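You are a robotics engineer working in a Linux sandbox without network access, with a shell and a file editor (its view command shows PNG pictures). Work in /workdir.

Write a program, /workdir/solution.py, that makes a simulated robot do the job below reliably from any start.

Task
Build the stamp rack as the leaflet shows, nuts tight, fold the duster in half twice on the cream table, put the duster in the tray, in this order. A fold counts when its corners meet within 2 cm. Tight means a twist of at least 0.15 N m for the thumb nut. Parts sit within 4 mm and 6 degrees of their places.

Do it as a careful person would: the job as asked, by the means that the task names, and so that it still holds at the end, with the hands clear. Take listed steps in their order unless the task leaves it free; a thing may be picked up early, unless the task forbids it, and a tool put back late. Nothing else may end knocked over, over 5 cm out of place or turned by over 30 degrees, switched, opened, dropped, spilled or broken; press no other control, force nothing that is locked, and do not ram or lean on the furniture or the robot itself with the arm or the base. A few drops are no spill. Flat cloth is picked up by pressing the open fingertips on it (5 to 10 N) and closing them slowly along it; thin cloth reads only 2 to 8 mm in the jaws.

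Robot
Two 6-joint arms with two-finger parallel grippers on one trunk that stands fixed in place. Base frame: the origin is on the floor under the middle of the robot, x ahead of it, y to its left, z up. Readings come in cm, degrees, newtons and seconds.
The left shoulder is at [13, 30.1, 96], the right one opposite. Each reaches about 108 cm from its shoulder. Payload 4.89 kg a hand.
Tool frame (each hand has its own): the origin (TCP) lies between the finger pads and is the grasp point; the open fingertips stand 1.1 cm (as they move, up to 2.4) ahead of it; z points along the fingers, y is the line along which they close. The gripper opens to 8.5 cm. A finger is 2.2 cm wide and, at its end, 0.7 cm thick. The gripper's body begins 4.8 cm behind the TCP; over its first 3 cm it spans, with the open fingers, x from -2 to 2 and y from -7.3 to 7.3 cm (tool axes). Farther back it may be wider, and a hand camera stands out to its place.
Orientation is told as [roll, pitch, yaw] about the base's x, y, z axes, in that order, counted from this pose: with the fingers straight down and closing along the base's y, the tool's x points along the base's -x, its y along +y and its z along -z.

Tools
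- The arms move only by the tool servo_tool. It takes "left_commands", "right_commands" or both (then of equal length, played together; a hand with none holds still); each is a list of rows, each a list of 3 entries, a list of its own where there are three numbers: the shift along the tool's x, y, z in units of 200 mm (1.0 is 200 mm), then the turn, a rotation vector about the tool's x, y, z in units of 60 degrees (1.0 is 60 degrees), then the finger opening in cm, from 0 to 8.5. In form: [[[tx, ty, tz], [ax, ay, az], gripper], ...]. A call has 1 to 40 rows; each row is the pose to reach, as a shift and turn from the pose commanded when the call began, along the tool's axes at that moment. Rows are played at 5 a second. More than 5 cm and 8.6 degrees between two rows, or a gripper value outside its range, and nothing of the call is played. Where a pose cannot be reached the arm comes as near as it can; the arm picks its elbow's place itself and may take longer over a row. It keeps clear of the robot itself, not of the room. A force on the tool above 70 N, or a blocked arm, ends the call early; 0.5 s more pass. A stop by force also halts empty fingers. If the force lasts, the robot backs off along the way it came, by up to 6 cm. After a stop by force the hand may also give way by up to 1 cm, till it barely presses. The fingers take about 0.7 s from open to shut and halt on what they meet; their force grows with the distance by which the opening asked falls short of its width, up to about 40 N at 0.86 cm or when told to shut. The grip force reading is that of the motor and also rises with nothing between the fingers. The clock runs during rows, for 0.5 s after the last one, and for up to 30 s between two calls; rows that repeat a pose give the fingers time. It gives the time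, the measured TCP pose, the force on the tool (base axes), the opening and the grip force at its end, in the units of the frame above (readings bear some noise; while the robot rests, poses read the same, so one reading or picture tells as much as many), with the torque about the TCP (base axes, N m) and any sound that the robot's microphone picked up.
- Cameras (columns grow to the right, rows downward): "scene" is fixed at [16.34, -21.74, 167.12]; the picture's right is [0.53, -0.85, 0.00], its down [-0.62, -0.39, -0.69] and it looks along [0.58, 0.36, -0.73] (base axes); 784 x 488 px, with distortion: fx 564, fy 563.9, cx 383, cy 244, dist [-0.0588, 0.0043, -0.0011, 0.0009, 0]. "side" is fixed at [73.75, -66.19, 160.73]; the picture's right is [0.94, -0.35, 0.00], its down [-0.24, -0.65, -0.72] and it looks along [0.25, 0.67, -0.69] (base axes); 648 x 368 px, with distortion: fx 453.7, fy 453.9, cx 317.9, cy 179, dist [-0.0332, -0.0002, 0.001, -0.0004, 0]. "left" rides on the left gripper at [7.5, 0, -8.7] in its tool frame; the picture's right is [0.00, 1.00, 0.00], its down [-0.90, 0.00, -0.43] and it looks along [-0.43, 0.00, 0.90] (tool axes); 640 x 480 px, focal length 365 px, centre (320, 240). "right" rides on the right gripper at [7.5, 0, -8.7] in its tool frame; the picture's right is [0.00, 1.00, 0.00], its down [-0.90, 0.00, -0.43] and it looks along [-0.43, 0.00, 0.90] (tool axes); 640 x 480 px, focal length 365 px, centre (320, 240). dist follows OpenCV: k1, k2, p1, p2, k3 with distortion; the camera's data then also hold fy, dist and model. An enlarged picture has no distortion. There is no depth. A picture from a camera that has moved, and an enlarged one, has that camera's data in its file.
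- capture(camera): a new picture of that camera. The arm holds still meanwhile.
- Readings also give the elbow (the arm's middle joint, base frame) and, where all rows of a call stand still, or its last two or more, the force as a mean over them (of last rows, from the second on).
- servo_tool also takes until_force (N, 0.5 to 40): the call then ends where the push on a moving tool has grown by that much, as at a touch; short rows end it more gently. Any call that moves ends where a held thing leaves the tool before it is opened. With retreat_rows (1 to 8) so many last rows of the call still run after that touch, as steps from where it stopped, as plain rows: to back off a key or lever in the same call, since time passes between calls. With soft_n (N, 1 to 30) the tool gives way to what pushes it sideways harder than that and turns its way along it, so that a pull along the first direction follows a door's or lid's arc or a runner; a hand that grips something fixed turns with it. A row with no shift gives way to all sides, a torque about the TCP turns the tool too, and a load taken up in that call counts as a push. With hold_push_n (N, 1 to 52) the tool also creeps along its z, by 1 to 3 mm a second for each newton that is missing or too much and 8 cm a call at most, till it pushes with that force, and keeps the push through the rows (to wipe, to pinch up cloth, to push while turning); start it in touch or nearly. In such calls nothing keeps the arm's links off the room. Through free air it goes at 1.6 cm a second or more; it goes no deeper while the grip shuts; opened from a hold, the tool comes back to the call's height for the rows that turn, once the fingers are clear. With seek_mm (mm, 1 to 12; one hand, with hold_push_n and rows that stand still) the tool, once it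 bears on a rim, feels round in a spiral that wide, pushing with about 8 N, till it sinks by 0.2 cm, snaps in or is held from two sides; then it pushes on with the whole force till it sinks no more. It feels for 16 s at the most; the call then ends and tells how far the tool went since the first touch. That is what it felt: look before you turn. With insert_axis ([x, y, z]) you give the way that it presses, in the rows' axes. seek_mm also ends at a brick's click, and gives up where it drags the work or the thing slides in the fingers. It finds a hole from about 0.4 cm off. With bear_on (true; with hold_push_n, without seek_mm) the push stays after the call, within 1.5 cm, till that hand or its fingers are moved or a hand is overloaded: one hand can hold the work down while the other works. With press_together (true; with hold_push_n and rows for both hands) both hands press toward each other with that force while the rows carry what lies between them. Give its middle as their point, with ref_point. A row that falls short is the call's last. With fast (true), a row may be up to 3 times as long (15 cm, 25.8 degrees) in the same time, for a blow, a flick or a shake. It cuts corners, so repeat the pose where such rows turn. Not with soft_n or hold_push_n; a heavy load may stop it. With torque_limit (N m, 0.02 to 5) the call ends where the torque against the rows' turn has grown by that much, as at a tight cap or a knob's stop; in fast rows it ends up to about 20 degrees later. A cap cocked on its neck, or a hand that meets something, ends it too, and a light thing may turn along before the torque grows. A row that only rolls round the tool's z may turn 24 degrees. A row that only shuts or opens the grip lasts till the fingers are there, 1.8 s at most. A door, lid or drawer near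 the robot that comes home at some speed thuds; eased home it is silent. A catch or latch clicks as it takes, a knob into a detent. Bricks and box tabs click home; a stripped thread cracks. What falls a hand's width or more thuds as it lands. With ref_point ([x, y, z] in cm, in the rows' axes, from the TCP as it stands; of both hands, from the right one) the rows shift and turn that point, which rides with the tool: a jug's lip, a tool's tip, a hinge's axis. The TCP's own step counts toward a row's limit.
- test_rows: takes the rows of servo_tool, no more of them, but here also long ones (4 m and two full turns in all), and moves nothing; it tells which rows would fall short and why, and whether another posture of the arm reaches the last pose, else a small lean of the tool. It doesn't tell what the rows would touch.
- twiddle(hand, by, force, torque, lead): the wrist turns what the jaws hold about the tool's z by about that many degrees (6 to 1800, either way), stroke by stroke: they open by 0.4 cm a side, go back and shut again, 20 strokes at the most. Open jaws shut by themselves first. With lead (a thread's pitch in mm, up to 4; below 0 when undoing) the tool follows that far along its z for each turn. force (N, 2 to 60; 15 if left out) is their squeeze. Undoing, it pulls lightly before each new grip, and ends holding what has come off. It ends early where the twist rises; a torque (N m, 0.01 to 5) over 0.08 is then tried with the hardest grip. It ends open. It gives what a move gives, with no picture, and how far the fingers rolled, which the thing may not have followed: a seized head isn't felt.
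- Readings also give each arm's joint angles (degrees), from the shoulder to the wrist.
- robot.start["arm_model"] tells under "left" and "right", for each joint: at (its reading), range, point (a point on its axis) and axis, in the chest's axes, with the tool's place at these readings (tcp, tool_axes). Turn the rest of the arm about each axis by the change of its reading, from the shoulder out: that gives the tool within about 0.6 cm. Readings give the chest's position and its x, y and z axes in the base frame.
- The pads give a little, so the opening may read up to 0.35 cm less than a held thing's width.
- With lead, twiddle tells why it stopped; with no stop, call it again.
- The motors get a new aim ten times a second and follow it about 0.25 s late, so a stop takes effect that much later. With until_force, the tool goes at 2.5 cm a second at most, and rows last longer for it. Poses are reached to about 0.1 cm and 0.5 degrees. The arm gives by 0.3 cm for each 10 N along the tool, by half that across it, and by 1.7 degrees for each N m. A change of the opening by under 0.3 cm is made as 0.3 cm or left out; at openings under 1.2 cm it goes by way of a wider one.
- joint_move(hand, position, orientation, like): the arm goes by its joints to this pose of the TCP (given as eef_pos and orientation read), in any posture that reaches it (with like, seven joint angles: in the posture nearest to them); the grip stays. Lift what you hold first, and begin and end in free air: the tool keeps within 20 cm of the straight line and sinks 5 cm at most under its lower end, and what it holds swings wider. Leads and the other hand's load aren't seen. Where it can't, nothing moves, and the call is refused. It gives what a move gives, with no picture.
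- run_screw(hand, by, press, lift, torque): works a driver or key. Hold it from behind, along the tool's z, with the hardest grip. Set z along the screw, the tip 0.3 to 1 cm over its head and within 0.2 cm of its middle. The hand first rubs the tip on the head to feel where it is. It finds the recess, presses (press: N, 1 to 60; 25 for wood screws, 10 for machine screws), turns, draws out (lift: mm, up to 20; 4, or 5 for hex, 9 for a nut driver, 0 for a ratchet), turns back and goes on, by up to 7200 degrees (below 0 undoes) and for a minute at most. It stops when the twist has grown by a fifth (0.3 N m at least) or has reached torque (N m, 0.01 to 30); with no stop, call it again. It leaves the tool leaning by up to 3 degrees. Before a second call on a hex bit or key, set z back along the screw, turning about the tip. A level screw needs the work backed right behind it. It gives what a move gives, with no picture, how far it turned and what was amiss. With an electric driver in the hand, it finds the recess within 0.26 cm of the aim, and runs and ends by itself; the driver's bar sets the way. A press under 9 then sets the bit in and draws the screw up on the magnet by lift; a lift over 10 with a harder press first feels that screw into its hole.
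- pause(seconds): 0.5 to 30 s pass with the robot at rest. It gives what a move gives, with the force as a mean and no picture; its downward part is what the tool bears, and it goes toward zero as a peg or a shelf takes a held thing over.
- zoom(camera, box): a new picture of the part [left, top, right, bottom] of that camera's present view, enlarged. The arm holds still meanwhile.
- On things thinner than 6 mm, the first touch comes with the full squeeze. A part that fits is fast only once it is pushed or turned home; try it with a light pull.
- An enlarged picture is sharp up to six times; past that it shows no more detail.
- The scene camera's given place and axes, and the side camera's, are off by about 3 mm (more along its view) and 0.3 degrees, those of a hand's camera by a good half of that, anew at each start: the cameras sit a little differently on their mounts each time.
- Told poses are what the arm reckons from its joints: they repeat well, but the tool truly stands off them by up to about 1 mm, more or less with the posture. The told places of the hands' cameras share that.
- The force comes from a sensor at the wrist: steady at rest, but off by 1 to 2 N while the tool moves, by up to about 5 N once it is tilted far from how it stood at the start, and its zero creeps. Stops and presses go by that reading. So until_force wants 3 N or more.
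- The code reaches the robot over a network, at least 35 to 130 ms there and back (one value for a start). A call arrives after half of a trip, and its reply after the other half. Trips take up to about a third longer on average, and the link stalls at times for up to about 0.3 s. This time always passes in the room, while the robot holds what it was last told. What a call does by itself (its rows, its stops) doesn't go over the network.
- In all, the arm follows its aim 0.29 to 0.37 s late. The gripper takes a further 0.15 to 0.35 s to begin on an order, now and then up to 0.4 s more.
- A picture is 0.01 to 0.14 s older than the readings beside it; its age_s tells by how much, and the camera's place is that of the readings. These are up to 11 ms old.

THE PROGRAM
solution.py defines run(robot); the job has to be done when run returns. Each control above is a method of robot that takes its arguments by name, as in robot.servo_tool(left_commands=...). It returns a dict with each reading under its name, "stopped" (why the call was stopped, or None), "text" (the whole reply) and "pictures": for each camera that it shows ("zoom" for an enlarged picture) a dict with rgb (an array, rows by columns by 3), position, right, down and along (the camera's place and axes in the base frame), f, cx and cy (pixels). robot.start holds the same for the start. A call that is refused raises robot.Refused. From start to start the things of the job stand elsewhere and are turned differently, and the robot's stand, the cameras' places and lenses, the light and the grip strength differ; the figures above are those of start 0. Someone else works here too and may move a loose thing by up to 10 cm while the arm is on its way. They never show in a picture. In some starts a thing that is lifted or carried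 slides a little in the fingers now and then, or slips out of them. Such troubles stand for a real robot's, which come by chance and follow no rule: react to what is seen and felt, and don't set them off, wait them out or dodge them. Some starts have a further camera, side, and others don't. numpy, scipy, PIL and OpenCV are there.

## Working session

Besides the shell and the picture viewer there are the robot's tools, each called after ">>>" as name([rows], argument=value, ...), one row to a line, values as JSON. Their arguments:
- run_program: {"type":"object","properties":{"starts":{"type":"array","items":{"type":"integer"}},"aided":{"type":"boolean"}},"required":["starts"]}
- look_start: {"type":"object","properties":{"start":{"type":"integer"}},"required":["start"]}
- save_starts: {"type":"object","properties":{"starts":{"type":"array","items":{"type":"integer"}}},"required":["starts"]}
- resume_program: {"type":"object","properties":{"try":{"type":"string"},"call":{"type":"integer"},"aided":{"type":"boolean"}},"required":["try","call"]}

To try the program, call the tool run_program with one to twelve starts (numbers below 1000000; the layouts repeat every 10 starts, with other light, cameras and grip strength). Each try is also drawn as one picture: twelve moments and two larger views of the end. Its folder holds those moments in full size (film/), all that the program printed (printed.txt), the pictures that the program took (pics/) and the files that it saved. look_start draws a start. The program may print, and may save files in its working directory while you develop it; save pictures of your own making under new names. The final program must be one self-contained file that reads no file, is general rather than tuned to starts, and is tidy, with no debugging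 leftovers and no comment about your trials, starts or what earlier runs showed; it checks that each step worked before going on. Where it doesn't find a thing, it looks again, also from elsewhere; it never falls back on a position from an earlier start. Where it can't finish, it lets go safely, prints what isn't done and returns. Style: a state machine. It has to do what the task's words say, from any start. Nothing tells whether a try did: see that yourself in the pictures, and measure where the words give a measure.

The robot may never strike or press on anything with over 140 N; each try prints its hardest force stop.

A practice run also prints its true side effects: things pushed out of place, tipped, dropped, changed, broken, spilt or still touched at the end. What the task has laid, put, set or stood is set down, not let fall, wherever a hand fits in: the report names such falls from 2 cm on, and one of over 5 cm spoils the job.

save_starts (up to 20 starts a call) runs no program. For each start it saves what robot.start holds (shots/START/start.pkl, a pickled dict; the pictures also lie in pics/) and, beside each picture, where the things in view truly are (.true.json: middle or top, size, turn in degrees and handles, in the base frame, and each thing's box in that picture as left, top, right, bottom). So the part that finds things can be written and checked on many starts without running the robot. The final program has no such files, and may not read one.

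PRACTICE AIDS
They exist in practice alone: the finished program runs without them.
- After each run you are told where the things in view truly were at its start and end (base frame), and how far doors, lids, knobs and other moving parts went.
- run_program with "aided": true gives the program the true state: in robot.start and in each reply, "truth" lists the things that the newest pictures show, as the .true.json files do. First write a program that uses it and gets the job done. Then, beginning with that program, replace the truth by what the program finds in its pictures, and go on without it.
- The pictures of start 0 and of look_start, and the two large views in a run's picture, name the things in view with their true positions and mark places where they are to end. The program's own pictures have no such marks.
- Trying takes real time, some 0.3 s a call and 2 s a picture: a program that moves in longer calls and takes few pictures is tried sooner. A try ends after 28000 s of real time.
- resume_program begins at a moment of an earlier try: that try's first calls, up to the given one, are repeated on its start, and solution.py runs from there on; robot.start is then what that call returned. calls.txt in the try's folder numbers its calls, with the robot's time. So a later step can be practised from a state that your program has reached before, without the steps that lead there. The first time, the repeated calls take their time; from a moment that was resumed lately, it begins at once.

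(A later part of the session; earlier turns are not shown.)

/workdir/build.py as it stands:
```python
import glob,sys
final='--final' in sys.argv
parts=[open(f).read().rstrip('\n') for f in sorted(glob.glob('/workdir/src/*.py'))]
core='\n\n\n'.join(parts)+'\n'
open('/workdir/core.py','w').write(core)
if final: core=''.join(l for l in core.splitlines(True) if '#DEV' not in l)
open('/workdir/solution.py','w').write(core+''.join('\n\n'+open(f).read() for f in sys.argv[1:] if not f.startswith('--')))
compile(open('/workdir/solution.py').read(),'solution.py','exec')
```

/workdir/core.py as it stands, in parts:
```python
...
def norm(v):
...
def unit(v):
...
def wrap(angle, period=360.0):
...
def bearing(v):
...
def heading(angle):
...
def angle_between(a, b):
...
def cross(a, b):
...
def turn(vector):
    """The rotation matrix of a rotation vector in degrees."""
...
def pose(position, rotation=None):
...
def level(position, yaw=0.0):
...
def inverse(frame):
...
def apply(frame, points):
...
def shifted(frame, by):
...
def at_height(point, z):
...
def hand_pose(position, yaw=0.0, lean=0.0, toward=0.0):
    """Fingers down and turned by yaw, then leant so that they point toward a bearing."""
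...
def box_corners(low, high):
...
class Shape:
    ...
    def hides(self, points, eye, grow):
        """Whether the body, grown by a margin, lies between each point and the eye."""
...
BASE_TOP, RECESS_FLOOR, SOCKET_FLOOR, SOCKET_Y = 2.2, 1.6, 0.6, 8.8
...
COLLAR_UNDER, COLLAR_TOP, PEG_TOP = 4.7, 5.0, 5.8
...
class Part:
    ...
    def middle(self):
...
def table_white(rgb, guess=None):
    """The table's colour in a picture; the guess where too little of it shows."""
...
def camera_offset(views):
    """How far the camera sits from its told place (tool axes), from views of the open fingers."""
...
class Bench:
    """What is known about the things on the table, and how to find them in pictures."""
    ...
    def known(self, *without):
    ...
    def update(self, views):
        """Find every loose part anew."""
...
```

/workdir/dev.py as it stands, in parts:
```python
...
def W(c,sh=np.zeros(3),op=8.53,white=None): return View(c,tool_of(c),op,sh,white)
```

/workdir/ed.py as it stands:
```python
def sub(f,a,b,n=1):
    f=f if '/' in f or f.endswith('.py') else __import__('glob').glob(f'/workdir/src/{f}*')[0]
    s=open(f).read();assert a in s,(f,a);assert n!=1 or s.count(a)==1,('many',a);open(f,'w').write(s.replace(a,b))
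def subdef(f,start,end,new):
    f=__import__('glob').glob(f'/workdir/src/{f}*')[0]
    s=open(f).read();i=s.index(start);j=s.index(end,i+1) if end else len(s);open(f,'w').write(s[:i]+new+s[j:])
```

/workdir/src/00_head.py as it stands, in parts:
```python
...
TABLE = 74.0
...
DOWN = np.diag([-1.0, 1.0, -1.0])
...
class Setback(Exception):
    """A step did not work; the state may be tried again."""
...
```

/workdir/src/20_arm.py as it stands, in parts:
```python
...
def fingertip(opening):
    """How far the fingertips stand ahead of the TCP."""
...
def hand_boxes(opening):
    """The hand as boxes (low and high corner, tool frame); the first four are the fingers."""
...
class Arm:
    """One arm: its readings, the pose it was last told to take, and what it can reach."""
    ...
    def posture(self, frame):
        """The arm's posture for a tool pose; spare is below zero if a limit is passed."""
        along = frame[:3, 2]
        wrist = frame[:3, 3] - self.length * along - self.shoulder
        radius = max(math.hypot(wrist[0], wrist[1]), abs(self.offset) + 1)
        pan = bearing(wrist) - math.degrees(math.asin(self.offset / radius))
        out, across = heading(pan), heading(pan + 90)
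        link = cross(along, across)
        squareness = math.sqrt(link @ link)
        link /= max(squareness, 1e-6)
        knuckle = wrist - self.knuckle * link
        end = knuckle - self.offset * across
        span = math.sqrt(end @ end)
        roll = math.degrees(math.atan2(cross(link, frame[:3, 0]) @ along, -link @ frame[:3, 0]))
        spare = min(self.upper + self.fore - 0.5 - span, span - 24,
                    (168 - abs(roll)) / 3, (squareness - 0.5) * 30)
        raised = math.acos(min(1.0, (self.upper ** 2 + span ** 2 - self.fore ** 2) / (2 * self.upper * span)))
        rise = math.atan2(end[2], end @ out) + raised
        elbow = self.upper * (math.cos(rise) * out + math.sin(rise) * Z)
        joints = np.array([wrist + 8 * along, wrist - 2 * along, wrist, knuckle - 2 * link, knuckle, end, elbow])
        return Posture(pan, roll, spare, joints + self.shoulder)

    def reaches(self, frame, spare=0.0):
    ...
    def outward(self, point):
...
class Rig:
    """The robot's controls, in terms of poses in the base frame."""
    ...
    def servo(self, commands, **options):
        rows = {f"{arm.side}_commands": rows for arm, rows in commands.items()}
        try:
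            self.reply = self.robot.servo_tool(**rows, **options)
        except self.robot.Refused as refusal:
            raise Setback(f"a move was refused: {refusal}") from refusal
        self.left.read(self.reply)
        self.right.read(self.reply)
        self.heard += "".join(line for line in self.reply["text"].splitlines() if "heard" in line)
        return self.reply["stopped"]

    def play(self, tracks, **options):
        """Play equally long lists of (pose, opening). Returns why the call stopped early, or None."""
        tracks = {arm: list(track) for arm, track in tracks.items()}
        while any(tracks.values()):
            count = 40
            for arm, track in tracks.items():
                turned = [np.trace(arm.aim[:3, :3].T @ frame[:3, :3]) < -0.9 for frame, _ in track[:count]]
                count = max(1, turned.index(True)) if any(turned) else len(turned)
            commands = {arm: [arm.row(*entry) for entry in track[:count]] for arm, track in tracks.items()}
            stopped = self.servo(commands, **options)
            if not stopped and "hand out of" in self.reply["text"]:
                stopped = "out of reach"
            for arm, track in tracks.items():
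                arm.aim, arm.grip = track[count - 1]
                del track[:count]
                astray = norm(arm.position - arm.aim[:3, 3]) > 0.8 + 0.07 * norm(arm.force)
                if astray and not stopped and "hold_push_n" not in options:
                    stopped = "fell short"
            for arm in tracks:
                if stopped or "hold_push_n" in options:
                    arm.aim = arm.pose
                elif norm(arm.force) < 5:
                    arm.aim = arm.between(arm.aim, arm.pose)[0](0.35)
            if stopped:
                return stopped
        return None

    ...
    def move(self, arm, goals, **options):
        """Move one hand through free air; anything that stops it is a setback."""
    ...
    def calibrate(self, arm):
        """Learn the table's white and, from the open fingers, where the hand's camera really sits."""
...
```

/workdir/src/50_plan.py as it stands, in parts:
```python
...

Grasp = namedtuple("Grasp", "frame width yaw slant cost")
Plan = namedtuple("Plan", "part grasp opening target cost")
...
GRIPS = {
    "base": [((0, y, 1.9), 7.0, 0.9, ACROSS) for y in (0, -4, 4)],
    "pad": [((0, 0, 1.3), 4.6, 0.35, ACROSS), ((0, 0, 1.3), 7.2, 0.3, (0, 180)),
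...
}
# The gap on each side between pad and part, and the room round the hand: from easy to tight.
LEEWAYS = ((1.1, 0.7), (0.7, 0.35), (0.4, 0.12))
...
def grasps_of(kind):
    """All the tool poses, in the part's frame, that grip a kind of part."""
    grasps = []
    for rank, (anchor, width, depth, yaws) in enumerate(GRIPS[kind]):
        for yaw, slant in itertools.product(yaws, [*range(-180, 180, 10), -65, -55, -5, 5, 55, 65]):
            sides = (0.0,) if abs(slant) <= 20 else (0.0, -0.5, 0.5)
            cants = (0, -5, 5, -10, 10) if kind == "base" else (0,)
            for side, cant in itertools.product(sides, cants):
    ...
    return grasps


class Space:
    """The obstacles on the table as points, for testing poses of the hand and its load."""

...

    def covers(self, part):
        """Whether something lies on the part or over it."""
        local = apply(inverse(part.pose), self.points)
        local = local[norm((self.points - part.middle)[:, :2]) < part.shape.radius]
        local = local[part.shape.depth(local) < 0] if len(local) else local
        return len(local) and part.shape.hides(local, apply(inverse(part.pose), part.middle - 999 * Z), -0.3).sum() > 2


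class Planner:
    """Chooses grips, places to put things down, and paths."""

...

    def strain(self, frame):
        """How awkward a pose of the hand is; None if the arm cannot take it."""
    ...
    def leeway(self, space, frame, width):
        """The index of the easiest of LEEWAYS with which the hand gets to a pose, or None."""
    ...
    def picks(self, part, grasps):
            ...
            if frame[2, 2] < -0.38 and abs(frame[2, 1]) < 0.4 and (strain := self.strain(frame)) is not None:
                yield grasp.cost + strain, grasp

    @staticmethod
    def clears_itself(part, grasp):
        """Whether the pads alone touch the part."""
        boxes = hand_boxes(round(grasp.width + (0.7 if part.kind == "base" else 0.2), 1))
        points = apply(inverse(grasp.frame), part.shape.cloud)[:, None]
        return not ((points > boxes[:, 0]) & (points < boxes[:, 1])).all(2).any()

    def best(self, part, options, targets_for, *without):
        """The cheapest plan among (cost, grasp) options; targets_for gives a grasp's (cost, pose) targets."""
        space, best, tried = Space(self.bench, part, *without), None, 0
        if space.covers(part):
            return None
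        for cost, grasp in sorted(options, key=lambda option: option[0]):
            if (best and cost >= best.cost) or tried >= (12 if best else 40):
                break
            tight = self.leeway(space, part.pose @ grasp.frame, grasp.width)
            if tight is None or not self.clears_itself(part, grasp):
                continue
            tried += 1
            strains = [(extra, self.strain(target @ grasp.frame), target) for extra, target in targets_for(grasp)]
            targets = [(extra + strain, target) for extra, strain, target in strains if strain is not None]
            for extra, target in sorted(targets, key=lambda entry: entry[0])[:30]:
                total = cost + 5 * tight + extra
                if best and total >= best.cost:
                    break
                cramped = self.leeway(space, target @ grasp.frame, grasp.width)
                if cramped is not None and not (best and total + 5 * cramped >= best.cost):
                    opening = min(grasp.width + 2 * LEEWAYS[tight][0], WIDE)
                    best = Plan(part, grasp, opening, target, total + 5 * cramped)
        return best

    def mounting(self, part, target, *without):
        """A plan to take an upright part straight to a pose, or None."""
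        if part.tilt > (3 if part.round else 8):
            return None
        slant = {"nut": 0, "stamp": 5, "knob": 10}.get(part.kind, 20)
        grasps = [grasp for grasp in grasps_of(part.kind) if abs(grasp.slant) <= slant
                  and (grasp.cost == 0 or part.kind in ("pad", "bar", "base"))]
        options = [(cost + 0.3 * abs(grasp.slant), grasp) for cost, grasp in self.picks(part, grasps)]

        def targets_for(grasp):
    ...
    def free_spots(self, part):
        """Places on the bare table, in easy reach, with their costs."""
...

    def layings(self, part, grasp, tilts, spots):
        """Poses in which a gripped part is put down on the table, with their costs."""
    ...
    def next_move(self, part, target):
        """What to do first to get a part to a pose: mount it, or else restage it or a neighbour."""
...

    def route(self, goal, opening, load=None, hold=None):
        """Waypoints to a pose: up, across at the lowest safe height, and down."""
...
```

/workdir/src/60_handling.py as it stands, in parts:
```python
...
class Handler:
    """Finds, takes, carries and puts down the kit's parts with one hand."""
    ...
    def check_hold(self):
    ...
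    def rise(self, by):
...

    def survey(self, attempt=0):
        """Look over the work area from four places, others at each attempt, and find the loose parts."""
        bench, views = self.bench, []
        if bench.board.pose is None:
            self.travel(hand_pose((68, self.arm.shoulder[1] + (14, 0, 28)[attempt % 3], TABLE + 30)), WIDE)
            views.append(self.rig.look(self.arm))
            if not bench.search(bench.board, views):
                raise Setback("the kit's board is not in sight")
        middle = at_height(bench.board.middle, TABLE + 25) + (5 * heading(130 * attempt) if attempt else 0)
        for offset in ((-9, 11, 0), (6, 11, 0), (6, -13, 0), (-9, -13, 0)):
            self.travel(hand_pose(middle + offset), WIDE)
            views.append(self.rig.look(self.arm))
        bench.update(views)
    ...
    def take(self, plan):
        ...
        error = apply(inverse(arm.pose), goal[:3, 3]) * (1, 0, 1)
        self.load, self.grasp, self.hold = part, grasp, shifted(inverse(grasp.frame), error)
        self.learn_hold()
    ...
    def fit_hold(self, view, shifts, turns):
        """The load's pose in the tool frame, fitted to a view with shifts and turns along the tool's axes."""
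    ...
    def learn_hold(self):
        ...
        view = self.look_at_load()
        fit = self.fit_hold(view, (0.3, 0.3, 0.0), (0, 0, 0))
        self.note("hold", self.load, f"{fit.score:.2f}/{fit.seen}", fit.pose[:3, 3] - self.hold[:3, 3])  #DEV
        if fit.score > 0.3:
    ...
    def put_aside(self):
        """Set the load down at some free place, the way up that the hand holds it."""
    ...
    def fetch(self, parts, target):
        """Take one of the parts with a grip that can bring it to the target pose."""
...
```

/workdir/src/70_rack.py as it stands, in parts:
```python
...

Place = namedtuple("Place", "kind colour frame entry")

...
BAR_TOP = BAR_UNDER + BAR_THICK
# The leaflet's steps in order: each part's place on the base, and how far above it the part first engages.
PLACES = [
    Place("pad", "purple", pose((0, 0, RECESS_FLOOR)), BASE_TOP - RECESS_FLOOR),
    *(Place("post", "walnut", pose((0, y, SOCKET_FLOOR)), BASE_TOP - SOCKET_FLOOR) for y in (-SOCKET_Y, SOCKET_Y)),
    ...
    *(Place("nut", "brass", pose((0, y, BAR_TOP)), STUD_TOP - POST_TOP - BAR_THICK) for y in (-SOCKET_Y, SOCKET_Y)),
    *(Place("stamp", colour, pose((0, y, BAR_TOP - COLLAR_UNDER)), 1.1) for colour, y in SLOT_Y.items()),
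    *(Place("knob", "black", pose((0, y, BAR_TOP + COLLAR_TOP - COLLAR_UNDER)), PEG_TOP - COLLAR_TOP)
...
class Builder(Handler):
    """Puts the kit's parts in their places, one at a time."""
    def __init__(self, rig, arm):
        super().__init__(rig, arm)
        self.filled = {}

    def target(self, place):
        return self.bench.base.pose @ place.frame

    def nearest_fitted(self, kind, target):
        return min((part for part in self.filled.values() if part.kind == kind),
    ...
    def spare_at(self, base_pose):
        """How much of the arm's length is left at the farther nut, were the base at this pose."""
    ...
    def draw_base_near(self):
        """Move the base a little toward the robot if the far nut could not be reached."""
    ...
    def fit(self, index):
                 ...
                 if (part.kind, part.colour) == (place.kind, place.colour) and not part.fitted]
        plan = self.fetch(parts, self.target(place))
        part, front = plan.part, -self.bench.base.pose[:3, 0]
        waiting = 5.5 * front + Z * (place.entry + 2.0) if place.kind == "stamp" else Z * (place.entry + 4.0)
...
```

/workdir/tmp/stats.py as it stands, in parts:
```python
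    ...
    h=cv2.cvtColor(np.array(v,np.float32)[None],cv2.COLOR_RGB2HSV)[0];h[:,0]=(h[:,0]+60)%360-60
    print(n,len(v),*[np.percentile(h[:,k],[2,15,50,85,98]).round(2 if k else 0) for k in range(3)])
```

```bash
cd /workdir && python3 - <<'E'
import sys;sys.path.insert(0,'/workdir')
from ed import *
subdef('50','    def covers','class Planner','''    def covers(self, part):
        """Whether another loose part lies on the part or over it."""
        back = inverse(part.pose)
        return any(part.shape.hides(apply(back, other.cloud), apply(back, part.middle - 999 * Z), -0.2).sum() > 3
                   for other in self.parts if other.kind not in ("board", "base") and not other.fitted
                   and norm(other.middle - part.middle) < other.shape.radius + part.shape.radius)


''')
E
cat > tmp/t6.py <<'E'
from dev import *
import json
NAMES={'base':'stamp rack base','pad':'small ink pad','post':'rack post','bar':'slotted bar','stamp':'round stamp','nut':'thumb nut','knob':'stamp knob'}
def desc(plan):
    f=plan.part.pose@plan.grasp.frame;g=plan.target@plan.grasp.frame
    return f"{plan.part.name[:5]}(w{plan.grasp.width} r{arm.posture(f).roll:.0f}>{arm.posture(g).roll:.0f} L{angle_between(f[:3,2],-Z):.0f}>{angle_between(g[:3,2],-Z):.0f} c{plan.cost:.0f})"
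for s in map(int,sys.argv[1:]):
    lg=pickle.load(open(f'runs/003_start{s}/log.pkl','rb'));P=[o['pictures']['left'] for o in lg]
    T=[t for o in lg for t in o['truth']]
    sh=camera_offset([W(P[1])])[0];wh=table_white(P[3]['rgb']);views=[W(c,sh,white=wh) for c in P[1:]]
    b=Bench();b.update(views)
    for p in b.parts[1:]:
        tr=min((t for t in T if t['name']==NAMES[p.kind]),key=lambda t:norm(p.middle-t['centre']))
        if p.round and tr['tilt']==0: p.pose=level([*tr['centre'][:2],tr['foot_top_z'][0]],tr['yaw']+90)
        elif p.round and p.tilt<170:
            a=unit(cross(Z,p.pose[:3,2]));p.pose[:3,:2]=np.c_[cross(a,p.pose[:3,2]),a]
    arm=Arm('left',pickle.load(open(f'shots/{s}/start.pkl','rb')));pl=Planner(b,arm);out=f'== {s}: ';tm=0
    B=Builder(None,arm);B.bench=b
    steps=[(p,None) for p in PLACES]
    if B.spare_at(b.base.pose)<=.9:
        base=b.base;outward=arm.outward(base.middle);yaw=base.yaw+np.clip(wrap(outward-base.yaw),-8,8)
        for d in np.arange(0,4.3,.2):
            target=level(base.pose[:3,3]-d*heading(outward),yaw)
            if B.spare_at(target)>2.2: break
        steps.insert(0,(Place('base','walnut',None,0),target));out+=f'pull {d:.1f} {B.spare_at(target):.1f} '
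    for place,target in steps:
        if target is None: target=b.base.pose@place.frame
        t=time.time()
        parts=[p for p in b.parts if (p.kind,p.colour)==place[:2] and not p.fitted]
        plans=[(pl.mounting(p,target),p) for p in parts];part=min(plans,key=lambda e:e[0].cost if e[0] else 999+e[1].tilt)[1]
        for k in range(5):
            plan,direct=pl.next_move(part,target)
            if not plan: out+=f' NOPLAN {part.name} ';break
            if not direct or plan.cost>14: out+=('' if direct else '\n   R:')+desc(plan)+(' ' if direct else f'{plan.target[:3,3].round(1)} t{plan.part.tilt:.0f}>{angle_between(plan.target[:3,2],Z):.0f} ')
            plan.part.pose=plan.target
            if direct: break
            p=plan.part
            if p.tilt>10:
                d=unit(at_height(p.pose[:3,2],0));R=turn(Z*bearing(d))@turn(Y*69);p.pose=pose(at_height(p.pose[:3,3],74-(p.shape.hull@R[2]).min()),R)
            else: p.pose[2,3]=74
        part.fitted=part.kind!='base';part.pose=target;tm=max(tm,time.time()-t)
    print(out,f'tmax {tm:.1f}')
E
python3 build.py; export PYTHONPATH=$PYTHONPATH:/workdir; python3 tmp/t6.py 1 2 3 4 5 6 7 8 9
```

```text
== 1: pull 1.6 2.2 
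   R:nut(w2.45 r23>-4 L0>0 c6)[84.4 34.6 74. ] t0>0 
   R:red s(w2.2 r26>1 L0>0 c3)[91.9 27.1 74. ] t0>0 
   R:green(w2.2 r24>-1 L5>5 c4)[71.9 29.6 74. ] t0>0 
   R:nut(w2.45 r-4>-4 L0>0 c0)[84.4 34.6 74. ] t0>0 
   R:nut(w2.45 r-4>-4 L0>0 c0)[84.4 34.6 74. ] t0>0  NOPLAN pad 
   R:red s(w2.2 r1>1 L0>0 c0)[91.9 27.1 74. ] t0>0 
   R:red s(w2.2 r1>1 L0>0 c0)[91.9 27.1 74. ] t0>0 
   R:red s(w2.2 r1>1 L0>0 c0)[91.9 27.1 74. ] t0>0 
   R:red s(w2.2 r1>1 L0>0 c0)[91.9 27.1 74. ] t0>0 
   R:red s(w2.2 r1>1 L0>0 c0)[91.9 27.1 74. ] t0>0 
   R:blue (w2.2 r2>-1 L0>0 c3)[84.4 29.6 74. ] t0>0 
   R:blue (w2.2 r-1>-1 L0>0 c0)[84.4 29.6 74. ] t0>0 
   R:blue (w2.2 r-1>-1 L0>0 c0)[84.4 29.6 74. ] t0>0 
   R:blue (w2.2 r-1>-1 L0>0 c0)[84.4 29.6 74. ] t0>0 
   R:blue (w2.2 r-1>-1 L0>0 c0)[84.4 29.6 74. ] t0>0 
   R:green(w2.2 r-1>-1 L0>0 c0)[71.9 29.6 74. ] t0>0 
   R:green(w2.2 r-1>-1 L0>0 c0)[71.9 29.6 74. ] t0>0 
   R:green(w2.2 r-1>-1 L0>0 c0)[71.9 29.6 74. ] t0>0 
   R:green(w2.2 r-1>-1 L0>0 c0)[71.9 29.6 74. ] t0>0 
   R:green(w2.2 r-1>-1 L0>0 c0)[71.9 29.6 74. ] t0>0  tmax 4.4
== 2: pad(w4.6 r50>74 L20>20 c23) 
   R:nut(w2.45 r26>-7 L58>30 c25)[71.9 74.5 74.5] t88>0 
   R:red s(w2.2 r25>-3 L0>0 c3)[79.4 32.  74. ] t0>0 
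   R:red s(w2.2 r-3>-3 L0>0 c0)[79.4 32.  74. ] t0>0 
   R:red s(w2.2 r-3>-3 L0>0 c0)[79.4 32.  74. ] t0>0 
   R:red s(w2.2 r-3>-3 L0>0 c0)[79.4 32.  74. ] t0>0 
   R:red s(w2.2 r-3>-3 L0>0 c0)[79.4 32.  74. ] t0>0 
   R:green(w2.2 r7>-3 L0>0 c3)[79.4 32.  74. ] t0>0  NOPLAN blue stamp 
   R:green(w2.2 r-3>-3 L0>0 c0)[79.4 32.  74. ] t0>0 
   R:green(w2.2 r-3>-3 L0>0 c0)[79.4 32.  74. ] t0>0 
   R:green(w2.2 r-3>-3 L0>0 c0)[79.4 32.  74. ] t0>0 
   R:green(w2.2 r-3>-3 L0>0 c0)[79.4 32.  74. ] t0>0 
   R:green(w2.2 r-3>-3 L0>0 c0)[79.4 32.  74. ] t0>0  tmax 1.1
== 3: pull 4.2 1.3 base(w7.0 r78>84 L5>5 c33) pad(w4.6 r69>84 L5>5 c21) 
   R:nut(w2.45 r6>1 L10>10 c14)[72.2 27.2 74. ] t0>0 
   R:nut(w2.45 r65>22 L30>65 c47)[74.7 69.7 74.9] t95>0 
   R:red s(w2.2 r15>3 L0>0 c8)[72.2 24.7 74. ] t0>0 
   R:red s(w2.2 r3>3 L0>0 c1)[72.2 24.7 74. ] t0>0 
   R:red s(w2.2 r3>3 L0>0 c1)[72.2 24.7 74. ] t0>0 
   R:red s(w2.2 r3>3 L0>0 c1)[72.2 24.7 74. ] t0>0 
   R:red s(w2.2 r3>3 L0>0 c1)[72.2 24.7 74. ] t0>0 
   R:blue (w2.2 r3>1 L0>0 c1)[72.2 27.2 74. ] t0>0 
   R:blue (w2.2 r1>1 L0>0 c0)[72.2 27.2 74. ] t0>0 
   R:blue (w2.2 r1>1 L0>0 c0)[72.2 27.2 74. ] t0>0 
   R:blue (w2.2 r1>1 L0>0 c0)[72.2 27.2 74. ] t0>0 
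   R:blue (w2.2 r1>1 L0>0 c0)[72.2 27.2 74. ] t0>0 
   R:green(w2.2 r-4>1 L0>0 c3)[72.2 27.2 74. ] t0>0 
   R:green(w2.2 r1>1 L0>0 c0)[72.2 27.2 74. ] t0>0 
   R:green(w2.2 r1>1 L0>0 c0)[72.2 27.2 74. ] t0>0 
   R:green(w2.2 r1>1 L0>0 c0)[72.2 27.2 74. ] t0>0 
   R:green(w2.2 r1>1 L0>0 c0)[72.2 27.2 74. ] t0>0  tmax 1.2
== 4: pull 1.8 2.4 
   R:knob(w2.6 r-89>-1 L20>20 c12)[81.7 29.6 74. ] t0>0 
   R:nut(w2.45 r-7>7 L0>0 c2)[76.7 19.6 74. ] t0>0 
   R:red s(w2.2 r15>0 L0>0 c10)[81.7 69.6 74. ] t0>0 
   R:green(w2.2 r41>-4 L0>0 c6)[71.7 69.6 74. ] t0>0 
   R:knob(w2.6 r-1>-1 L0>0 c0)[81.7 29.6 74. ] t0>0 
   R:blue (w2.2 r82>161 L17>60 c61)[89.2 67.1 74. ] t70>0 pad(w7.2 r166>-9 L5>5 c32) 
   R:red s(w2.2 r0>7 L0>0 c4)[76.7 19.6 74. ] t0>0 
   R:red s(w2.2 r7>7 L0>0 c1)[76.7 19.6 74. ] t0>0 
   R:red s(w2.2 r7>7 L0>0 c1)[76.7 19.6 74. ] t0>0 
   R:red s(w2.2 r7>7 L0>0 c1)[76.7 19.6 74. ] t0>0 
   R:red s(w2.2 r7>7 L0>0 c1)[76.7 19.6 74. ] t0>0 
   R:blue (w2.2 r4>0 L0>0 c3)[81.7 69.6 74. ] t0>0 
   R:blue (w2.2 r0>0 L0>0 c3)[81.7 69.6 74. ] t0>0 
   R:blue (w2.2 r0>0 L0>0 c3)[81.7 69.6 74. ] t0>0 
   R:blue (w2.2 r0>0 L0>0 c3)[81.7 69.6 74. ] t0>0 
   R:blue (w2.2 r0>0 L0>0 c3)[81.7 69.6 74. ] t0>0 
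   R:green(w2.2 r-4>-4 L0>0 c3)[71.7 69.6 74. ] t0>0 
   R:green(w2.2 r-4>-4 L0>0 c3)[71.7 69.6 74. ] t0>0 
   R:green(w2.2 r-4>-4 L0>0 c3)[71.7 69.6 74. ] t0>0 
   R:green(w2.2 r-4>-4 L0>0 c3)[71.7 69.6 74. ] t0>0 
   R:green(w2.2 r-4>-4 L0>0 c3)[71.7 69.6 74. ] t0>0 
   R:knob(w2.6 r64>-1 L50>20 c18)[71.7 29.6 74. ] t70>0  tmax 5.2
== 5: 
   R:red s(w2.2 r14>5 L0>0 c8)[79.6 22.1 74. ] t0>0 
   R:red s(w2.2 r5>5 L0>0 c1)[79.6 22.1 74. ] t0>0 
   R:red s(w2.2 r5>5 L0>0 c1)[79.6 22.1 74. ] t0>0 
   R:red s(w2.2 r5>5 L0>0 c1)[79.6 22.1 74. ] t0>0 
   R:red s(w2.2 r5>5 L0>0 c1)[79.6 22.1 74. ] t0>0 
   R:blue (w3.2 r37>5 L19>10 c29)[79.6 22.1 75.6] t89>90 
   R:blue (w3.2 r4>7 L29>40 c26)[82.1 19.6 74.1] t69>0 
   R:blue (w2.2 r7>7 L0>0 c1)[82.1 19.6 74. ] t0>0 
   R:blue (w2.2 r7>7 L0>0 c1)[82.1 19.6 74. ] t0>0 
   R:blue (w2.2 r7>7 L0>0 c1)[82.1 19.6 74. ] t0>0 
   R:green(w2.2 r-5>5 L0>0 c3)[79.6 22.1 74. ] t0>0 
   R:green(w2.2 r5>5 L0>0 c1)[79.6 22.1 74. ] t0>0 
   R:green(w2.2 r5>5 L0>0 c1)[79.6 22.1 74. ] t0>0 
   R:green(w2.2 r5>5 L0>0 c1)[79.6 22.1 74. ] t0>0 
   R:green(w2.2 r5>5 L0>0 c1)[79.6 22.1 74. ] t0>0 
   R:knob(w2.6 r-102>9 L30>60 c41)[67.1 69.6 75.7] t180>90 
   R:knob(w2.6 r27>-4 L29>40 c17)[67.1 69.6 74. ] t69>0  tmax 1.8
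== 6: 
   R:red s(w2.2 r25>-3 L0>0 c3)[74.6 32.  74. ] t0>0 
   R:red s(w2.2 r-3>-3 L0>0 c0)[74.6 32.  74. ] t0>0 
   R:red s(w2.2 r-3>-3 L0>0 c0)[74.6 32.  74. ] t0>0 
   R:red s(w2.2 r-3>-3 L0>0 c0)[74.6 32.  74. ] t0>0 
   R:red s(w2.2 r-3>-3 L0>0 c0)[74.6 32.  74. ] t0>0 
   R:blue (w2.2 r-0>-9 L0>0 c3)[67.1 74.5 74. ] t0>0 
   R:blue (w2.2 r6>-9 L0>0 c3)[67.1 74.5 74. ] t0>0 
   R:blue (w2.2 r6>-9 L0>0 c3)[67.1 74.5 74. ] t0>0 
   R:blue (w2.2 r6>-9 L0>0 c3)[67.1 74.5 74. ] t0>0 
   R:blue (w2.2 r6>-9 L0>0 c3)[67.1 74.5 74. ] t0>0 
   R:green(w2.2 r7>-3 L0>0 c3)[74.6 32.  74. ] t0>0 
   R:green(w2.2 r-3>-3 L0>0 c0)[74.6 32.  74. ] t0>0 
   R:green(w2.2 r-3>-3 L0>0 c0)[74.6 32.  74. ] t0>0 
   R:green(w2.2 r-3>-3 L0>0 c0)[74.6 32.  74. ] t0>0 
   R:green(w2.2 r-3>-3 L0>0 c0)[74.6 32.  74. ] t0>0 
   R:knob(w2.6 r139>18 L5>65 c31)[67.1 74.5 74. ] t70>0  tmax 1.4
== 7: 
   R:nut(w2.45 r22>-13 L10>10 c6)[67.2 79.4 74. ] t0>0 
   R:red s(w2.2 r21>-8 L0>0 c3)[69.7 36.9 74. ] t0>0 
   R:red s(w2.2 r7>-8 L0>0 c1)[69.7 36.9 74. ] t0>0 
   R:red s(w2.2 r7>-8 L0>0 c1)[69.7 36.9 74. ] t0>0 
   R:red s(w2.2 r7>-8 L0>0 c1)[69.7 36.9 74. ] t0>0 
   R:red s(w2.2 r7>-8 L0>0 c1)[69.7 36.9 74. ] t0>0 
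   R:blue (w2.2 r5>-8 L0>0 c2)[67.2 36.9 74. ] t0>0 
   R:blue (w2.2 r7>-8 L0>0 c1)[67.2 36.9 74. ] t0>0 
   R:blue (w2.2 r7>-8 L0>0 c1)[67.2 36.9 74. ] t0>0 
   R:blue (w2.2 r7>-8 L0>0 c1)[67.2 36.9 74. ] t0>0 
   R:blue (w2.2 r7>-8 L0>0 c1)[67.2 36.9 74. ] t0>0 
   R:green(w2.2 r3>-8 L0>0 c3)[69.7 36.9 74. ] t0>0 
   R:green(w2.2 r7>-8 L0>0 c1)[69.7 36.9 74. ] t0>0 
   R:green(w2.2 r7>-8 L0>0 c1)[69.7 36.9 74. ] t0>0 
   R:green(w2.2 r7>-8 L0>0 c1)[69.7 36.9 74. ] t0>0 
   R:green(w2.2 r7>-8 L0>0 c1)[69.7 36.9 74. ] t0>0  tmax 1.1
== 8: pull 1.6 2.3 
   R:nut(w2.45 r-6>-12 L10>10 c5)[74.5 84.5 74. ] t0>0 
   R:red s(w2.2 r18>-9 L0>0 c3)[79.5 39.5 74. ] t0>0 
   R:red s(w2.2 r6>-9 L0>0 c1)[79.5 39.5 74. ] t0>0 
   R:red s(w2.2 r6>-9 L0>0 c1)[79.5 39.5 74. ] t0>0 
   R:red s(w2.2 r6>-9 L0>0 c1)[79.5 39.5 74. ] t0>0 
   R:red s(w2.2 r6>-9 L0>0 c1)[79.5 39.5 74. ] t0>0 
   R:blue (w2.2 r1>-11 L0>0 c1)[77. 42. 74.] t0>0 
   R:blue (w2.2 r4>-11 L0>0 c1)[77. 42. 74.] t0>0 
   R:blue (w2.2 r4>-11 L0>0 c1)[77. 42. 74.] t0>0 
   R:blue (w2.2 r4>-11 L0>0 c1)[77. 42. 74.] t0>0 
   R:blue (w2.2 r4>-11 L0>0 c1)[77. 42. 74.] t0>0 
   R:green(w2.2 r-0>-10 L0>0 c3)[79.5 42.  74. ] t0>0 
   R:green(w2.2 r5>-10 L0>0 c1)[79.5 42.  74. ] t0>0 
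   R:green(w2.2 r5>-10 L0>0 c1)[79.5 42.  74. ] t0>0 
   R:green(w2.2 r5>-10 L0>0 c1)[79.5 42.  74. ] t0>0 
   R:green(w2.2 r5>-10 L0>0 c1)[79.5 42.  74. ] t0>0 
   R:knob(w2.6 r-6>48 L30>60 c37)[77.  84.5 75.7] t180>90 
   R:knob(w2.6 r86>25 L19>50 c21)[67.  84.5 74.1] t69>0  tmax 1.1
== 9: pull 0.2 2.2 
   R:red s(w2.2 r25>-1 L0>0 c3)[69.5 29.5 74. ] t0>0 
   R:red s(w2.2 r-1>-1 L0>0 c0)[69.5 29.5 74. ] t0>0 
   R:red s(w2.2 r-1>-1 L0>0 c0)[69.5 29.5 74. ] t0>0 
   R:red s(w2.2 r-1>-1 L0>0 c0)[69.5 29.5 74. ] t0>0 
   R:red s(w2.2 r-1>-1 L0>0 c0)[69.5 29.5 74. ] t0>0 
   R:blue (w2.2 r-1>-3 L0>0 c1)[72. 32. 74.] t0>0 
   R:blue (w2.2 r-3>-3 L0>0 c0)[72. 32. 74.] t0>0 
   R:blue (w2.2 r-3>-3 L0>0 c0)[72. 32. 74.] t0>0 
   R:blue (w2.2 r-3>-3 L0>0 c0)[72. 32. 74.] t0>0 
   R:blue (w2.2 r-3>-3 L0>0 c0)[72. 32. 74.] t0>0 
   R:green(w2.2 r7>-3 L0>0 c3)[72. 32. 74.] t0>0 
   R:green(w2.2 r-3>-3 L0>0 c0)[72. 32. 74.] t0>0 
   R:green(w2.2 r-3>-3 L0>0 c0)[72. 32. 74.] t0>0 
   R:green(w2.2 r-3>-3 L0>0 c0)[72. 32. 74.] t0>0 
   R:green(w2.2 r-3>-3 L0>0 c0)[72. 32. 74.] t0>0 
   R:knob(w2.6 r-0>-5 L20>20 c11)[77.  74.5 74. ] t0>0  tmax 1.3
```

```bash
cd /workdir && python3 - <<'E'
import sys;sys.path.insert(0,'/workdir')
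from ed import *
sub('50','"frame width yaw slant cost")','"frame width yaw slant cost levelling")')
sub('50','''# The gap on each side''','''# A round part that lies on its side may also be gripped end to end, over this length.
LENGTHS = {"nut": 1.4, "stamp": PEG_TOP, "knob": 2.2}
# The gap on each side''')
subdef('50','    grasps = []\n    for rank','class Space','''    grips = [(anchor, width, depth, [(yaw, turn(Z * yaw)) for yaw in yaws])
             for anchor, width, depth, yaws in GRIPS[kind]]
    if kind in LENGTHS:
        grips.append((Z * LENGTHS[kind] / 2, LENGTHS[kind], 0.55,
                      [(yaw, turn(Z * yaw) @ turn(X * side)) for yaw in ACROSS for side in ACROSS]))
    grasps = []
    for rank, (anchor, width, depth, turns) in enumerate(grips):
        for (yaw, rotation), slant in itertools.product(turns, [*range(-180, 180, 10), -65, -55, -5, 5, 55, 65]):
            sides = (0.0,) if abs(slant) <= 20 else (0.0, -0.5, 0.5)
            cants = (0, -5, 5, -10, 10) if kind == "base" else (0,)
            for side, cant in itertools.product(sides, cants):
                frame = pose(anchor, rotation @ turn(Y * slant) @ turn(X * cant) @ DOWN)
                frame = frame @ pose((side, 0, depth - fingertip(width)))
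                grasps.append(Grasp(frame, width, yaw, slant, 4 * rank + 8 * abs(side) + abs(cant), rotation.T))
    return grasps


''')
subdef('50','    def layings','    def route','''    @staticmethod
    def resting(grasp, tilt):
        """The rotation at which a gripped part can be put down with a given tilt, or None."""
        for angle in (0, 90, -90, 180):
            rotation = turn(Y * angle) @ grasp.levelling
            if abs(rotation[2, 2] - math.cos(math.radians(tilt))) < 0.1 and rotation[2] @ grasp.frame[:3, 2] < -0.38:
                return rotation
        return None

    def layings(self, part, grasp, tilt, spots):
        """Poses in which a gripped part is put down on the table, with their costs."""
        frame = pose((0, 0, 0), self.resting(grasp, tilt))
        tips = apply(frame @ grasp.frame, box_corners(*hand_boxes(grasp.width)[0]))[:, 2].min()
        height = max(-apply(frame, part.shape.hull)[:, 2].min(), 0.12 - tips)
        return [(cost, level(spot + Z * height, yaw) @ frame) for cost, spot in spots for yaw in range(0, 360, 30)]

    def restaging(self, part, *without):
        """A plan to put a part down in the open: upright, or else as near to upright as can be."""
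        picks, spots = list(self.picks(part, grasps_of(part.kind))), self.free_spots(part)
        for tilt in (0, 90, 180):
            if tilt > part.tilt + 45 or (tilt == 90 and part.kind == "bar"):
                continue
            rotations = [self.resting(grasp, tilt) for _, grasp in picks]
            options = [(cost + (angle_between(rotation @ grasp.frame[:3, 2], -Z) / 20) ** 2, grasp)
                       for (cost, grasp), rotation in zip(picks, rotations) if rotation is not None]
            plan = self.best(part, options, lambda grasp: self.layings(part, grasp, tilt, spots), *without)
            if plan:
                return plan
        return None

    def next_move(self, part, target):
        """What to do first to get a part to a pose: mount it, or else restage it or a neighbour."""
        plan = self.mounting(part, target)
        if plan:
            return plan, True
        loose = [other for other in self.bench.known(part) if other.round and not other.fitted]
        gaps = {other: min(-part.shape.depth(apply(inverse(frame), other.cloud)).max() for frame in (part.pose, target))
                for other in loose}
        near = sorted((other for other in loose if gaps[other] < 6), key=gaps.get)
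        plans = itertools.chain(
            (self.restaging(other) for other in near if self.mounting(part, target, other)),
            (self.restaging(other) for other in [part] if part is not self.bench.base),
            (self.restaging(other) for other in near))
        return next(filter(None, plans), None), False

''')
sub('70','''"kind colour frame entry")''','''"kind colour frame entry drop", defaults=[0.0])''')
sub('70','''BASE_TOP - RECESS_FLOOR),''','''BASE_TOP - RECESS_FLOOR, 0.15),''')
sub('70','''COLLAR_UNDER)), 1.1)''','''COLLAR_UNDER)), 1.1, 0.7)''')
sub('70','''# The leaflet's steps in order: each part's place on the base, and how far above it the part first engages.''','''# The leaflet's steps in order: each part's place on the base, how far above it the part first
# engages, and how far above it the fingers may have to let go.''')
sub('70','''        plan = self.fetch(parts, self.target(place))
''','''        plan = self.fetch(parts, shifted(self.target(place), Z * place.drop))
        plan = plan._replace(target=shifted(plan.target, -Z * place.drop))
''')
sub('tmp/t6.py','target=b.base.pose@place.frame','target=shifted(b.base.pose@place.frame,Z*place.drop)')
sub('tmp/t6.py','part.pose=target;','part.pose=shifted(target,-Z*place.drop);')
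sub('tmp/t6.py','for k in range(5)','for k in range(3)')
E
python3 build.py; export PYTHONPATH=$PYTHONPATH:/workdir; python3 tmp/t6.py 1 2 4 | head -30
```

```text
== 1: pull 1.6 2.2 
   R:green(w2.2 r24>-1 L5>5 c4)[79.4 29.6 74. ] t0>0 
   R:red s(w2.2 r-4>1 L0>0 c3)[91.9 27.1 74. ] t0>0 
   R:nut(w2.45 r23>5 L0>0 c7)[84.4 22.1 74. ] t0>0  NOPLAN pad  tmax 2.3
== 2: pad(w4.6 r50>74 L20>20 c23) 
   R:nut(w2.45 r26>-7 L58>30 c25)[71.9 74.5 74.5] t88>0 
   R:blue (w5.8 r-12>-0 L9>5 c16)[81.9 32.  75.6] t98>90 
   R:blue (w2.2 r-60>-1 L59>10 c13)[81.9 29.5 74. ] t69>0  tmax 0.2
== 4: pull 1.8 2.4 
   R:knob(w2.6 r-89>-1 L20>20 c12)[81.7 29.6 74. ] t0>0 
   R:red s(w2.2 r15>7 L0>0 c8)[76.7 19.6 74. ] t0>0 
   R:green(w2.2 r41>0 L0>0 c6)[81.7 69.6 74. ] t0>0 
   R:blue (w2.2 r80>21 L15>65 c45)[71.7 69.6 74. ] t70>0 pad(w7.2 r166>-9 L5>5 c32) 
   R:knob(w2.6 r64>-1 L50>20 c18)[71.7 29.6 74. ] t70>0  tmax 2.3
```

```bash
cd /workdir && sed -n '1,/arm=Arm/p' tmp/t6.py > tmp/t7.py && cat >> tmp/t7.py <<'E'
    part=b.parts[5];target=shifted(b.base.pose@PLACES[0].frame,Z*.15-1.6*X*(s!=2));sp=Space(b,part);print('covers',sp.covers(part))
    for g in grasps_of('pad'):
        if g.slant in(-20,-10,0,10,20) and g.cost<5 and g.yaw in (0,90):
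            f=part.pose@g.frame
            print(g.width,g.yaw,g.slant,round(arm.posture(f).spare,1),pl.leeway(sp,f,g.width),pl.clears_itself(part,g),round(arm.posture(target@g.frame).spare,1),pl.leeway(sp,target@g.frame,g.width))
E
export PYTHONPATH=$PYTHONPATH:/workdir; python3 tmp/t7.py 1 2
```

```text
covers False
4.6 90 -20 -3.8 0 True 4.3 None
4.6 90 -10 -3.2 0 True 4.3 None
4.6 90 0 -2.7 0 True 4.1 None
4.6 90 10 -2.4 0 True 3.7 None
4.6 90 20 -2.2 0 True 3.1 None
7.2 0 -20 5.7 None True 12.6 None
7.2 0 -10 1.7 None True 8.6 None
7.2 0 0 -2.7 None True 4.2 None
7.2 0 10 -7.3 None True -0.6 0
7.2 0 20 -12.1 None True -5.4 0
covers False
4.6 90 -20 9.4 None True 2.8 0
4.6 90 -10 7.9 None True 3.0 0
4.6 90 0 6.0 None True 3.1 0
4.6 90 10 3.9 None True 2.9 0
4.6 90 20 1.6 2 True 2.6 0
7.2 0 -20 13.8 None True 11.6 0
7.2 0 -10 10.1 None True 7.6 0
7.2 0 0 6.1 None True 3.1 0
7.2 0 10 1.8 None True -1.6 0
7.2 0 20 -2.6 0 True -6.4 None
```

```bash
cd /workdir && python3 - <<'E'
import sys;sys.path.insert(0,'/workdir')
from ed import *
sub('20','(168 - abs(roll)) / 3','(171 - abs(roll)) / 3')
sub('50','''Grasp = namedtuple("Grasp", "frame width yaw slant cost levelling")''','''# frame: the tool's pose in the part's frame as the fingers close; held: the same once they have squared the part.
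Grasp = namedtuple("Grasp", "frame held width yaw slant cost levelling")''')
subdef('50','            cants = ','    return grasps','''            cants = (0, -4, 4, -7, 7, -10, 10) if kind in ("base", "pad", "bar") else (0,)
            for side, cant in itertools.product(sides, cants):
                frame, held = (pose(anchor, rotation @ turn(Y * slant) @ turn(X * angle) @ DOWN)
                               @ pose((side, 0, depth - fingertip(width))) for angle in (cant, 0))
                cost = 4 * rank + 8 * abs(side) + 2 * abs(cant)
                grasps.append(Grasp(frame, held, width, yaw, slant, cost, rotation.T))
''')
sub('50','self.strain(target @ grasp.frame)','self.strain(target @ grasp.held)')
sub('50','self.leeway(space, target @ grasp.frame','self.leeway(space, target @ grasp.held')
sub('50','''        boxes = hand_boxes(round(grasp.width + (0.7 if part.kind == "base" else 0.2), 1))
        points = apply(inverse(grasp.frame)''','''        boxes = hand_boxes(round(grasp.width + 0.2, 1))
        points = apply(inverse(grasp.held)''')
sub('50','rotation[2] @ grasp.frame[:3, 2]','rotation[2] @ grasp.held[:3, 2]')
sub('50','apply(frame @ grasp.frame, box','apply(frame @ grasp.held, box')
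sub('50','rotation @ grasp.frame[:3, 2], -Z','rotation @ grasp.held[:3, 2], -Z')
sub('50','''(self.restaging(other) for other in near))''','''(self.restaging(other) for other in near if self.restaging(part, other)),
            (self.restaging(other) for other in near if gaps[other] < 2))''')
sub('60','shifted(inverse(grasp.frame), error)','shifted(inverse(grasp.held), error)')
sub('60','''        fit = self.fit_hold(view, (0.3, 0.3, 0.0), (0, 0, 0))
''','''        canted = not np.allclose(self.grasp.frame, self.grasp.held)
        fit = self.fit_hold(view, (0.3, 0.3, 0.5 * canted), (0, 3 * canted, 0))
''')
sub('tmp/t6.py','g=plan.target@plan.grasp.frame','g=plan.target@plan.grasp.held')
E
python3 build.py; export PYTHONPATH=$PYTHONPATH:/workdir; python3 tmp/t6.py 1 2 3 4 5 6 7 8 9 | head -40
```

```text
== 1: pull 1.6 2.2 
   R:green(w2.2 r24>-1 L5>5 c4)[79.4 29.6 74. ] t0>0 
   R:red s(w2.2 r-4>1 L0>0 c3)[91.9 27.1 74. ] t0>0  NOPLAN base pad(w4.6 r84>77 L12>10 c53)  tmax 2.7
== 2: pad(w4.6 r57>81 L4>0 c21) 
   R:nut(w2.45 r26>-7 L58>30 c25)[71.9 74.5 74.5] t88>0 
   R:blue (w5.8 r-12>-0 L9>5 c16)[81.9 32.  75.6] t98>90 
   R:blue (w2.2 r-60>-1 L59>10 c13)[81.9 29.5 74. ] t69>0  tmax 0.2
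== 3: pull 4.2 1.3 base(w7.0 r78>84 L4>0 c22) pad(w4.6 r69>84 L5>5 c21) 
   R:nut(w2.45 r6>1 L10>10 c14)[72.2 27.2 74. ] t0>0 
   R:nut(w2.45 r65>22 L30>65 c47)[74.7 69.7 74.9] t95>0  tmax 0.5
== 4: pull 1.8 2.4 
   R:knob(w2.6 r-89>-1 L20>20 c12)[81.7 29.6 74. ] t0>0  NOPLAN base 
   R:blue (w2.2 r80>21 L15>65 c45)[71.7 69.6 74. ] t70>0 pad(w7.2 r166>-9 L5>5 c32) red s(w2.2 r30>33 L0>0 c18) 
   R:knob(w2.6 r64>-1 L50>20 c18)[71.7 29.6 74. ] t70>0  tmax 2.4
== 5: 
   R:blue (w3.2 r37>5 L19>10 c29)[79.6 22.1 75.6] t89>90 
   R:blue (w3.2 r4>7 L29>40 c26)[82.1 19.6 74.1] t69>0 
   R:knob(w2.6 r-102>9 L30>60 c41)[67.1 69.6 75.7] t180>90 
   R:knob(w2.6 r27>-4 L29>40 c17)[67.1 69.6 74. ] t69>0  tmax 0.5
== 6: 
   R:knob(w2.6 r139>18 L5>65 c31)[67.1 74.5 74. ] t70>0  tmax 0.1
== 7: 
   R:nut(w2.45 r22>-13 L10>10 c6)[67.2 79.4 74. ] t0>0  tmax 0.2
== 8: pull 1.6 2.3 
   R:nut(w2.45 r-6>-12 L10>10 c5)[74.5 84.5 74. ] t0>0 
   R:knob(w2.6 r-6>48 L30>60 c37)[77.  84.5 75.7] t180>90 
   R:knob(w2.6 r86>25 L19>50 c21)[67.  84.5 74.1] t69>0  tmax 0.4
== 9: pull 0.2 2.2 
   R:knob(w2.6 r-0>-5 L20>20 c11)[77.  74.5 74. ] t0>0  tmax 0.2
```

```bash
cd /workdir && python3 - <<'E'
import sys;sys.path.insert(0,'/workdir')
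from ed import *
sub('50','for y in (0, -4, 4)]','for y in (0, -4, 4, -7, 7)]')
sub('50','''                yield grasp.cost + strain, grasp
''','''                if grasp.frame[2, 1] == grasp.held[2, 1] or not self.arm.reaches(part.pose @ grasp.held, 0.5):
                    yield grasp.cost + strain, grasp
''')
sub('70','> 0.9:\n            return','> 0.7:\n            return')
sub('70','''    def nearest_fitted(''','''    def survey(self, attempt=0):
        """As for any loose part; what has been built stays with the base, wherever that is now."""
        base = self.bench.base
        if base.pose is not None:
            self.built_on = base.pose
        super().survey(attempt)
        if base.pose is None:
            raise Setback("the rack's base is not in sight")
        for part in self.filled.values():
            part.pose = base.pose @ inverse(self.built_on) @ part.pose

    def nearest_fitted(''')
sub('70','''        self.filled = {}
''','''        self.filled = {}
        self.built_on = None
''')
E
cat > src/90_job.py <<'E'
# ---------------------------------------------------------------- the job

class Job:
    """The state machine. Each state is a method that returns the next state, or None at the end."""

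    PATIENCE = 6

    def __init__(self, robot):
        self.rig = Rig(robot)
        self.builder = Builder(self.rig, self.rig.left)
        self.setbacks = 0
        self.fallback = self.prepare

    def run(self):
        state = self.prepare
        while state:
            try:
                state = state()
            except Setback as setback:
                print(f"{state.__name__}: {setback}")
                self.setbacks += 1
                state = self.fallback if self.setbacks <= self.PATIENCE else None

    def prepare(self):
        rig = self.rig
        for arm in (rig.left, rig.right):
            rig.calibrate(arm)
        rig.move(rig.right, [hand_pose((52, -25, TABLE + 28))])
        self.fallback = self.regroup
        return self.survey

    def regroup(self):
        self.builder.rise(4.0)
        self.builder.check_hold()
        if self.builder.load:
            self.builder.put_aside()
        return self.survey

    def survey(self):
        self.builder.survey(self.setbacks)
        return self.assemble if len(self.builder.filled) > 1 else self.place_base

    def place_base(self):
        self.builder.draw_base_near()
        return self.assemble

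    def assemble(self):
        missing = [index for index in range(len(PLACES)) if index not in self.builder.filled]
        if not missing:
            return None
        self.builder.fit(missing[0])
        self.setbacks = 0
        return self.assemble


def run(robot):
    Job(robot).run()
E
cat > dev_log.py <<'E'
import pickle, traceback, time as _time
np.set_printoptions(suppress=True, precision=2, linewidth=200)
NAMES={'base':'stamp rack base','pad':'small ink pad','post':'rack post','bar':'slotted bar','stamp':'round stamp','nut':'thumb nut','knob':'stamp knob'}
class Stop(BaseException): pass
class Spy:
    def __init__(s, robot): s.r=robot; s.truth=robot.start.get('truth'); s.clock=robot.start.get('clock',0); s.calls=0; s.pics=0; s.log=[]; s.limit=1e9; s.seen=set()
    def __getattr__(s, name):
        f=getattr(s.r,name)
        if name not in ('servo_tool','capture','zoom','pause','joint_move','twiddle'): return f
        def g(**k):
            if s.clock>s.limit: raise Stop()
            o=f(**k); s.calls+=1; s.clock=o.get('clock',s.clock)
            if name in('capture','zoom'): s.truth=o.get('truth'); s.pics+=1
            for l in o['text'].splitlines():
                if 'heard' in l or 'hand out of' in l or 'left the' in l or '70 N' in l or 'block' in l: print(f'  [{s.calls}] !!',l[:200])
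            return o
        return g
SPY=None
def _fmt(a): return f'{a:.2f}' if isinstance(a,(float,np.floating)) else str(a)
def say(*a): print(f'[{SPY.calls} {SPY.clock:.0f}s]',*map(_fmt,a))
def _note(self,label,part,*a): say(label,part.name,*a)
def _err(p):
    T=[t for t in SPY.truth or [] if t['name']==NAMES.get(p.kind)]
    if not T or p.pose is None: return ''
    t=min(T,key=lambda t:norm(p.middle-t['centre']))
    return f"err {p.middle-t['centre']} tilt {p.tilt:.0f}/{t['tilt']}"+('' if p.kind in('nut','knob') else f" yaw {wrap(p.yaw-90-t['yaw']):.1f}")
def _pack(v): return dict(jpg=cv2.imencode('.jpg',v.rgb,[1,96,cv2.IMWRITE_JPEG_SAMPLING_FACTOR,cv2.IMWRITE_JPEG_SAMPLING_FACTOR_444])[1].tobytes(),**{k:getattr(v,k) for k in('tool','opening','eye','axes','focal','centre','white')})
def _show(self,label,views,part=None,*a):
    B=self.bench
    SPY.log.append(dict(label=label,call=SPY.calls,views=[_pack(v) for v in views],poses=[None if p.pose is None else p.pose.copy() for p in B.parts],fitted=[p.fitted for p in B.parts],part=None if part is None else B.parts.index(part),truth=SPY.truth,heaps=B.heaps))
    n=len(SPY.log)-1
    if part is None: say(f'#{n}',label,' '.join(f"{p.name}:{'MISSING' if p.pose is None else f'{p.middle.round(1)}/{p.tilt:.0f}'}" for p in B.parts if not p.fitted))
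    else: say(f'#{n}',label,part.name,part.middle,_err(part) or f'tilt {part.tilt:.0f}',*a)
Handler.note=_note;Handler.show=_show
_run=run
def main(robot): _run(robot)
def run(robot):
    global SPY
    SPY=Spy(robot);t=_time.time()
    try: main(SPY)
    except Stop: print('LIMIT')
    except Exception: traceback.print_exc(file=__import__('sys').stdout)
    pickle.dump(SPY.log,open('log.pkl','wb'))
    print('\n'*3+' '*2400);say('END real',round(_time.time()-t),'pics',SPY.pics)
E
cat > dev_a.py <<'E'
def main(robot):
    SPY.limit=260;Job.PATIENCE=2;_run(robot)
E
python3 build.py dev_log.py dev_a.py; export PYTHONPATH=$PYTHONPATH:/workdir; python3 tmp/t6.py 1 2 4 | head -40
```

```text
== 1: pull 1.6 2.2 base(w7.0 r83>86 L0>0 c19) pad(w4.6 r84>77 L12>10 c53) red s(w2.2 r26>33 L0>0 c17)  tmax 0.6
== 2: pad(w7.2 r146>171 L5>5 c23) 
   R:nut(w2.45 r26>-7 L58>30 c25)[71.9 74.5 74.5] t88>0 
   R:blue (w5.8 r-12>-0 L9>5 c16)[81.9 32.  75.6] t98>90 
   R:blue (w2.2 r-60>-1 L59>10 c13)[81.9 29.5 74. ] t69>0  tmax 0.2
== 4: pull 1.8 2.4 base(w7.0 r83>86 L0>0 c29) 
   R:blue (w2.2 r80>21 L15>65 c45)[71.7 69.6 74. ] t70>0 pad(w7.2 r166>-9 L5>5 c32) red s(w2.2 r30>33 L0>0 c18) 
   R:knob(w2.6 r64>-1 L50>20 c18)[71.7 29.6 74. ] t70>0  NOPLAN knob  tmax 4.4
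```

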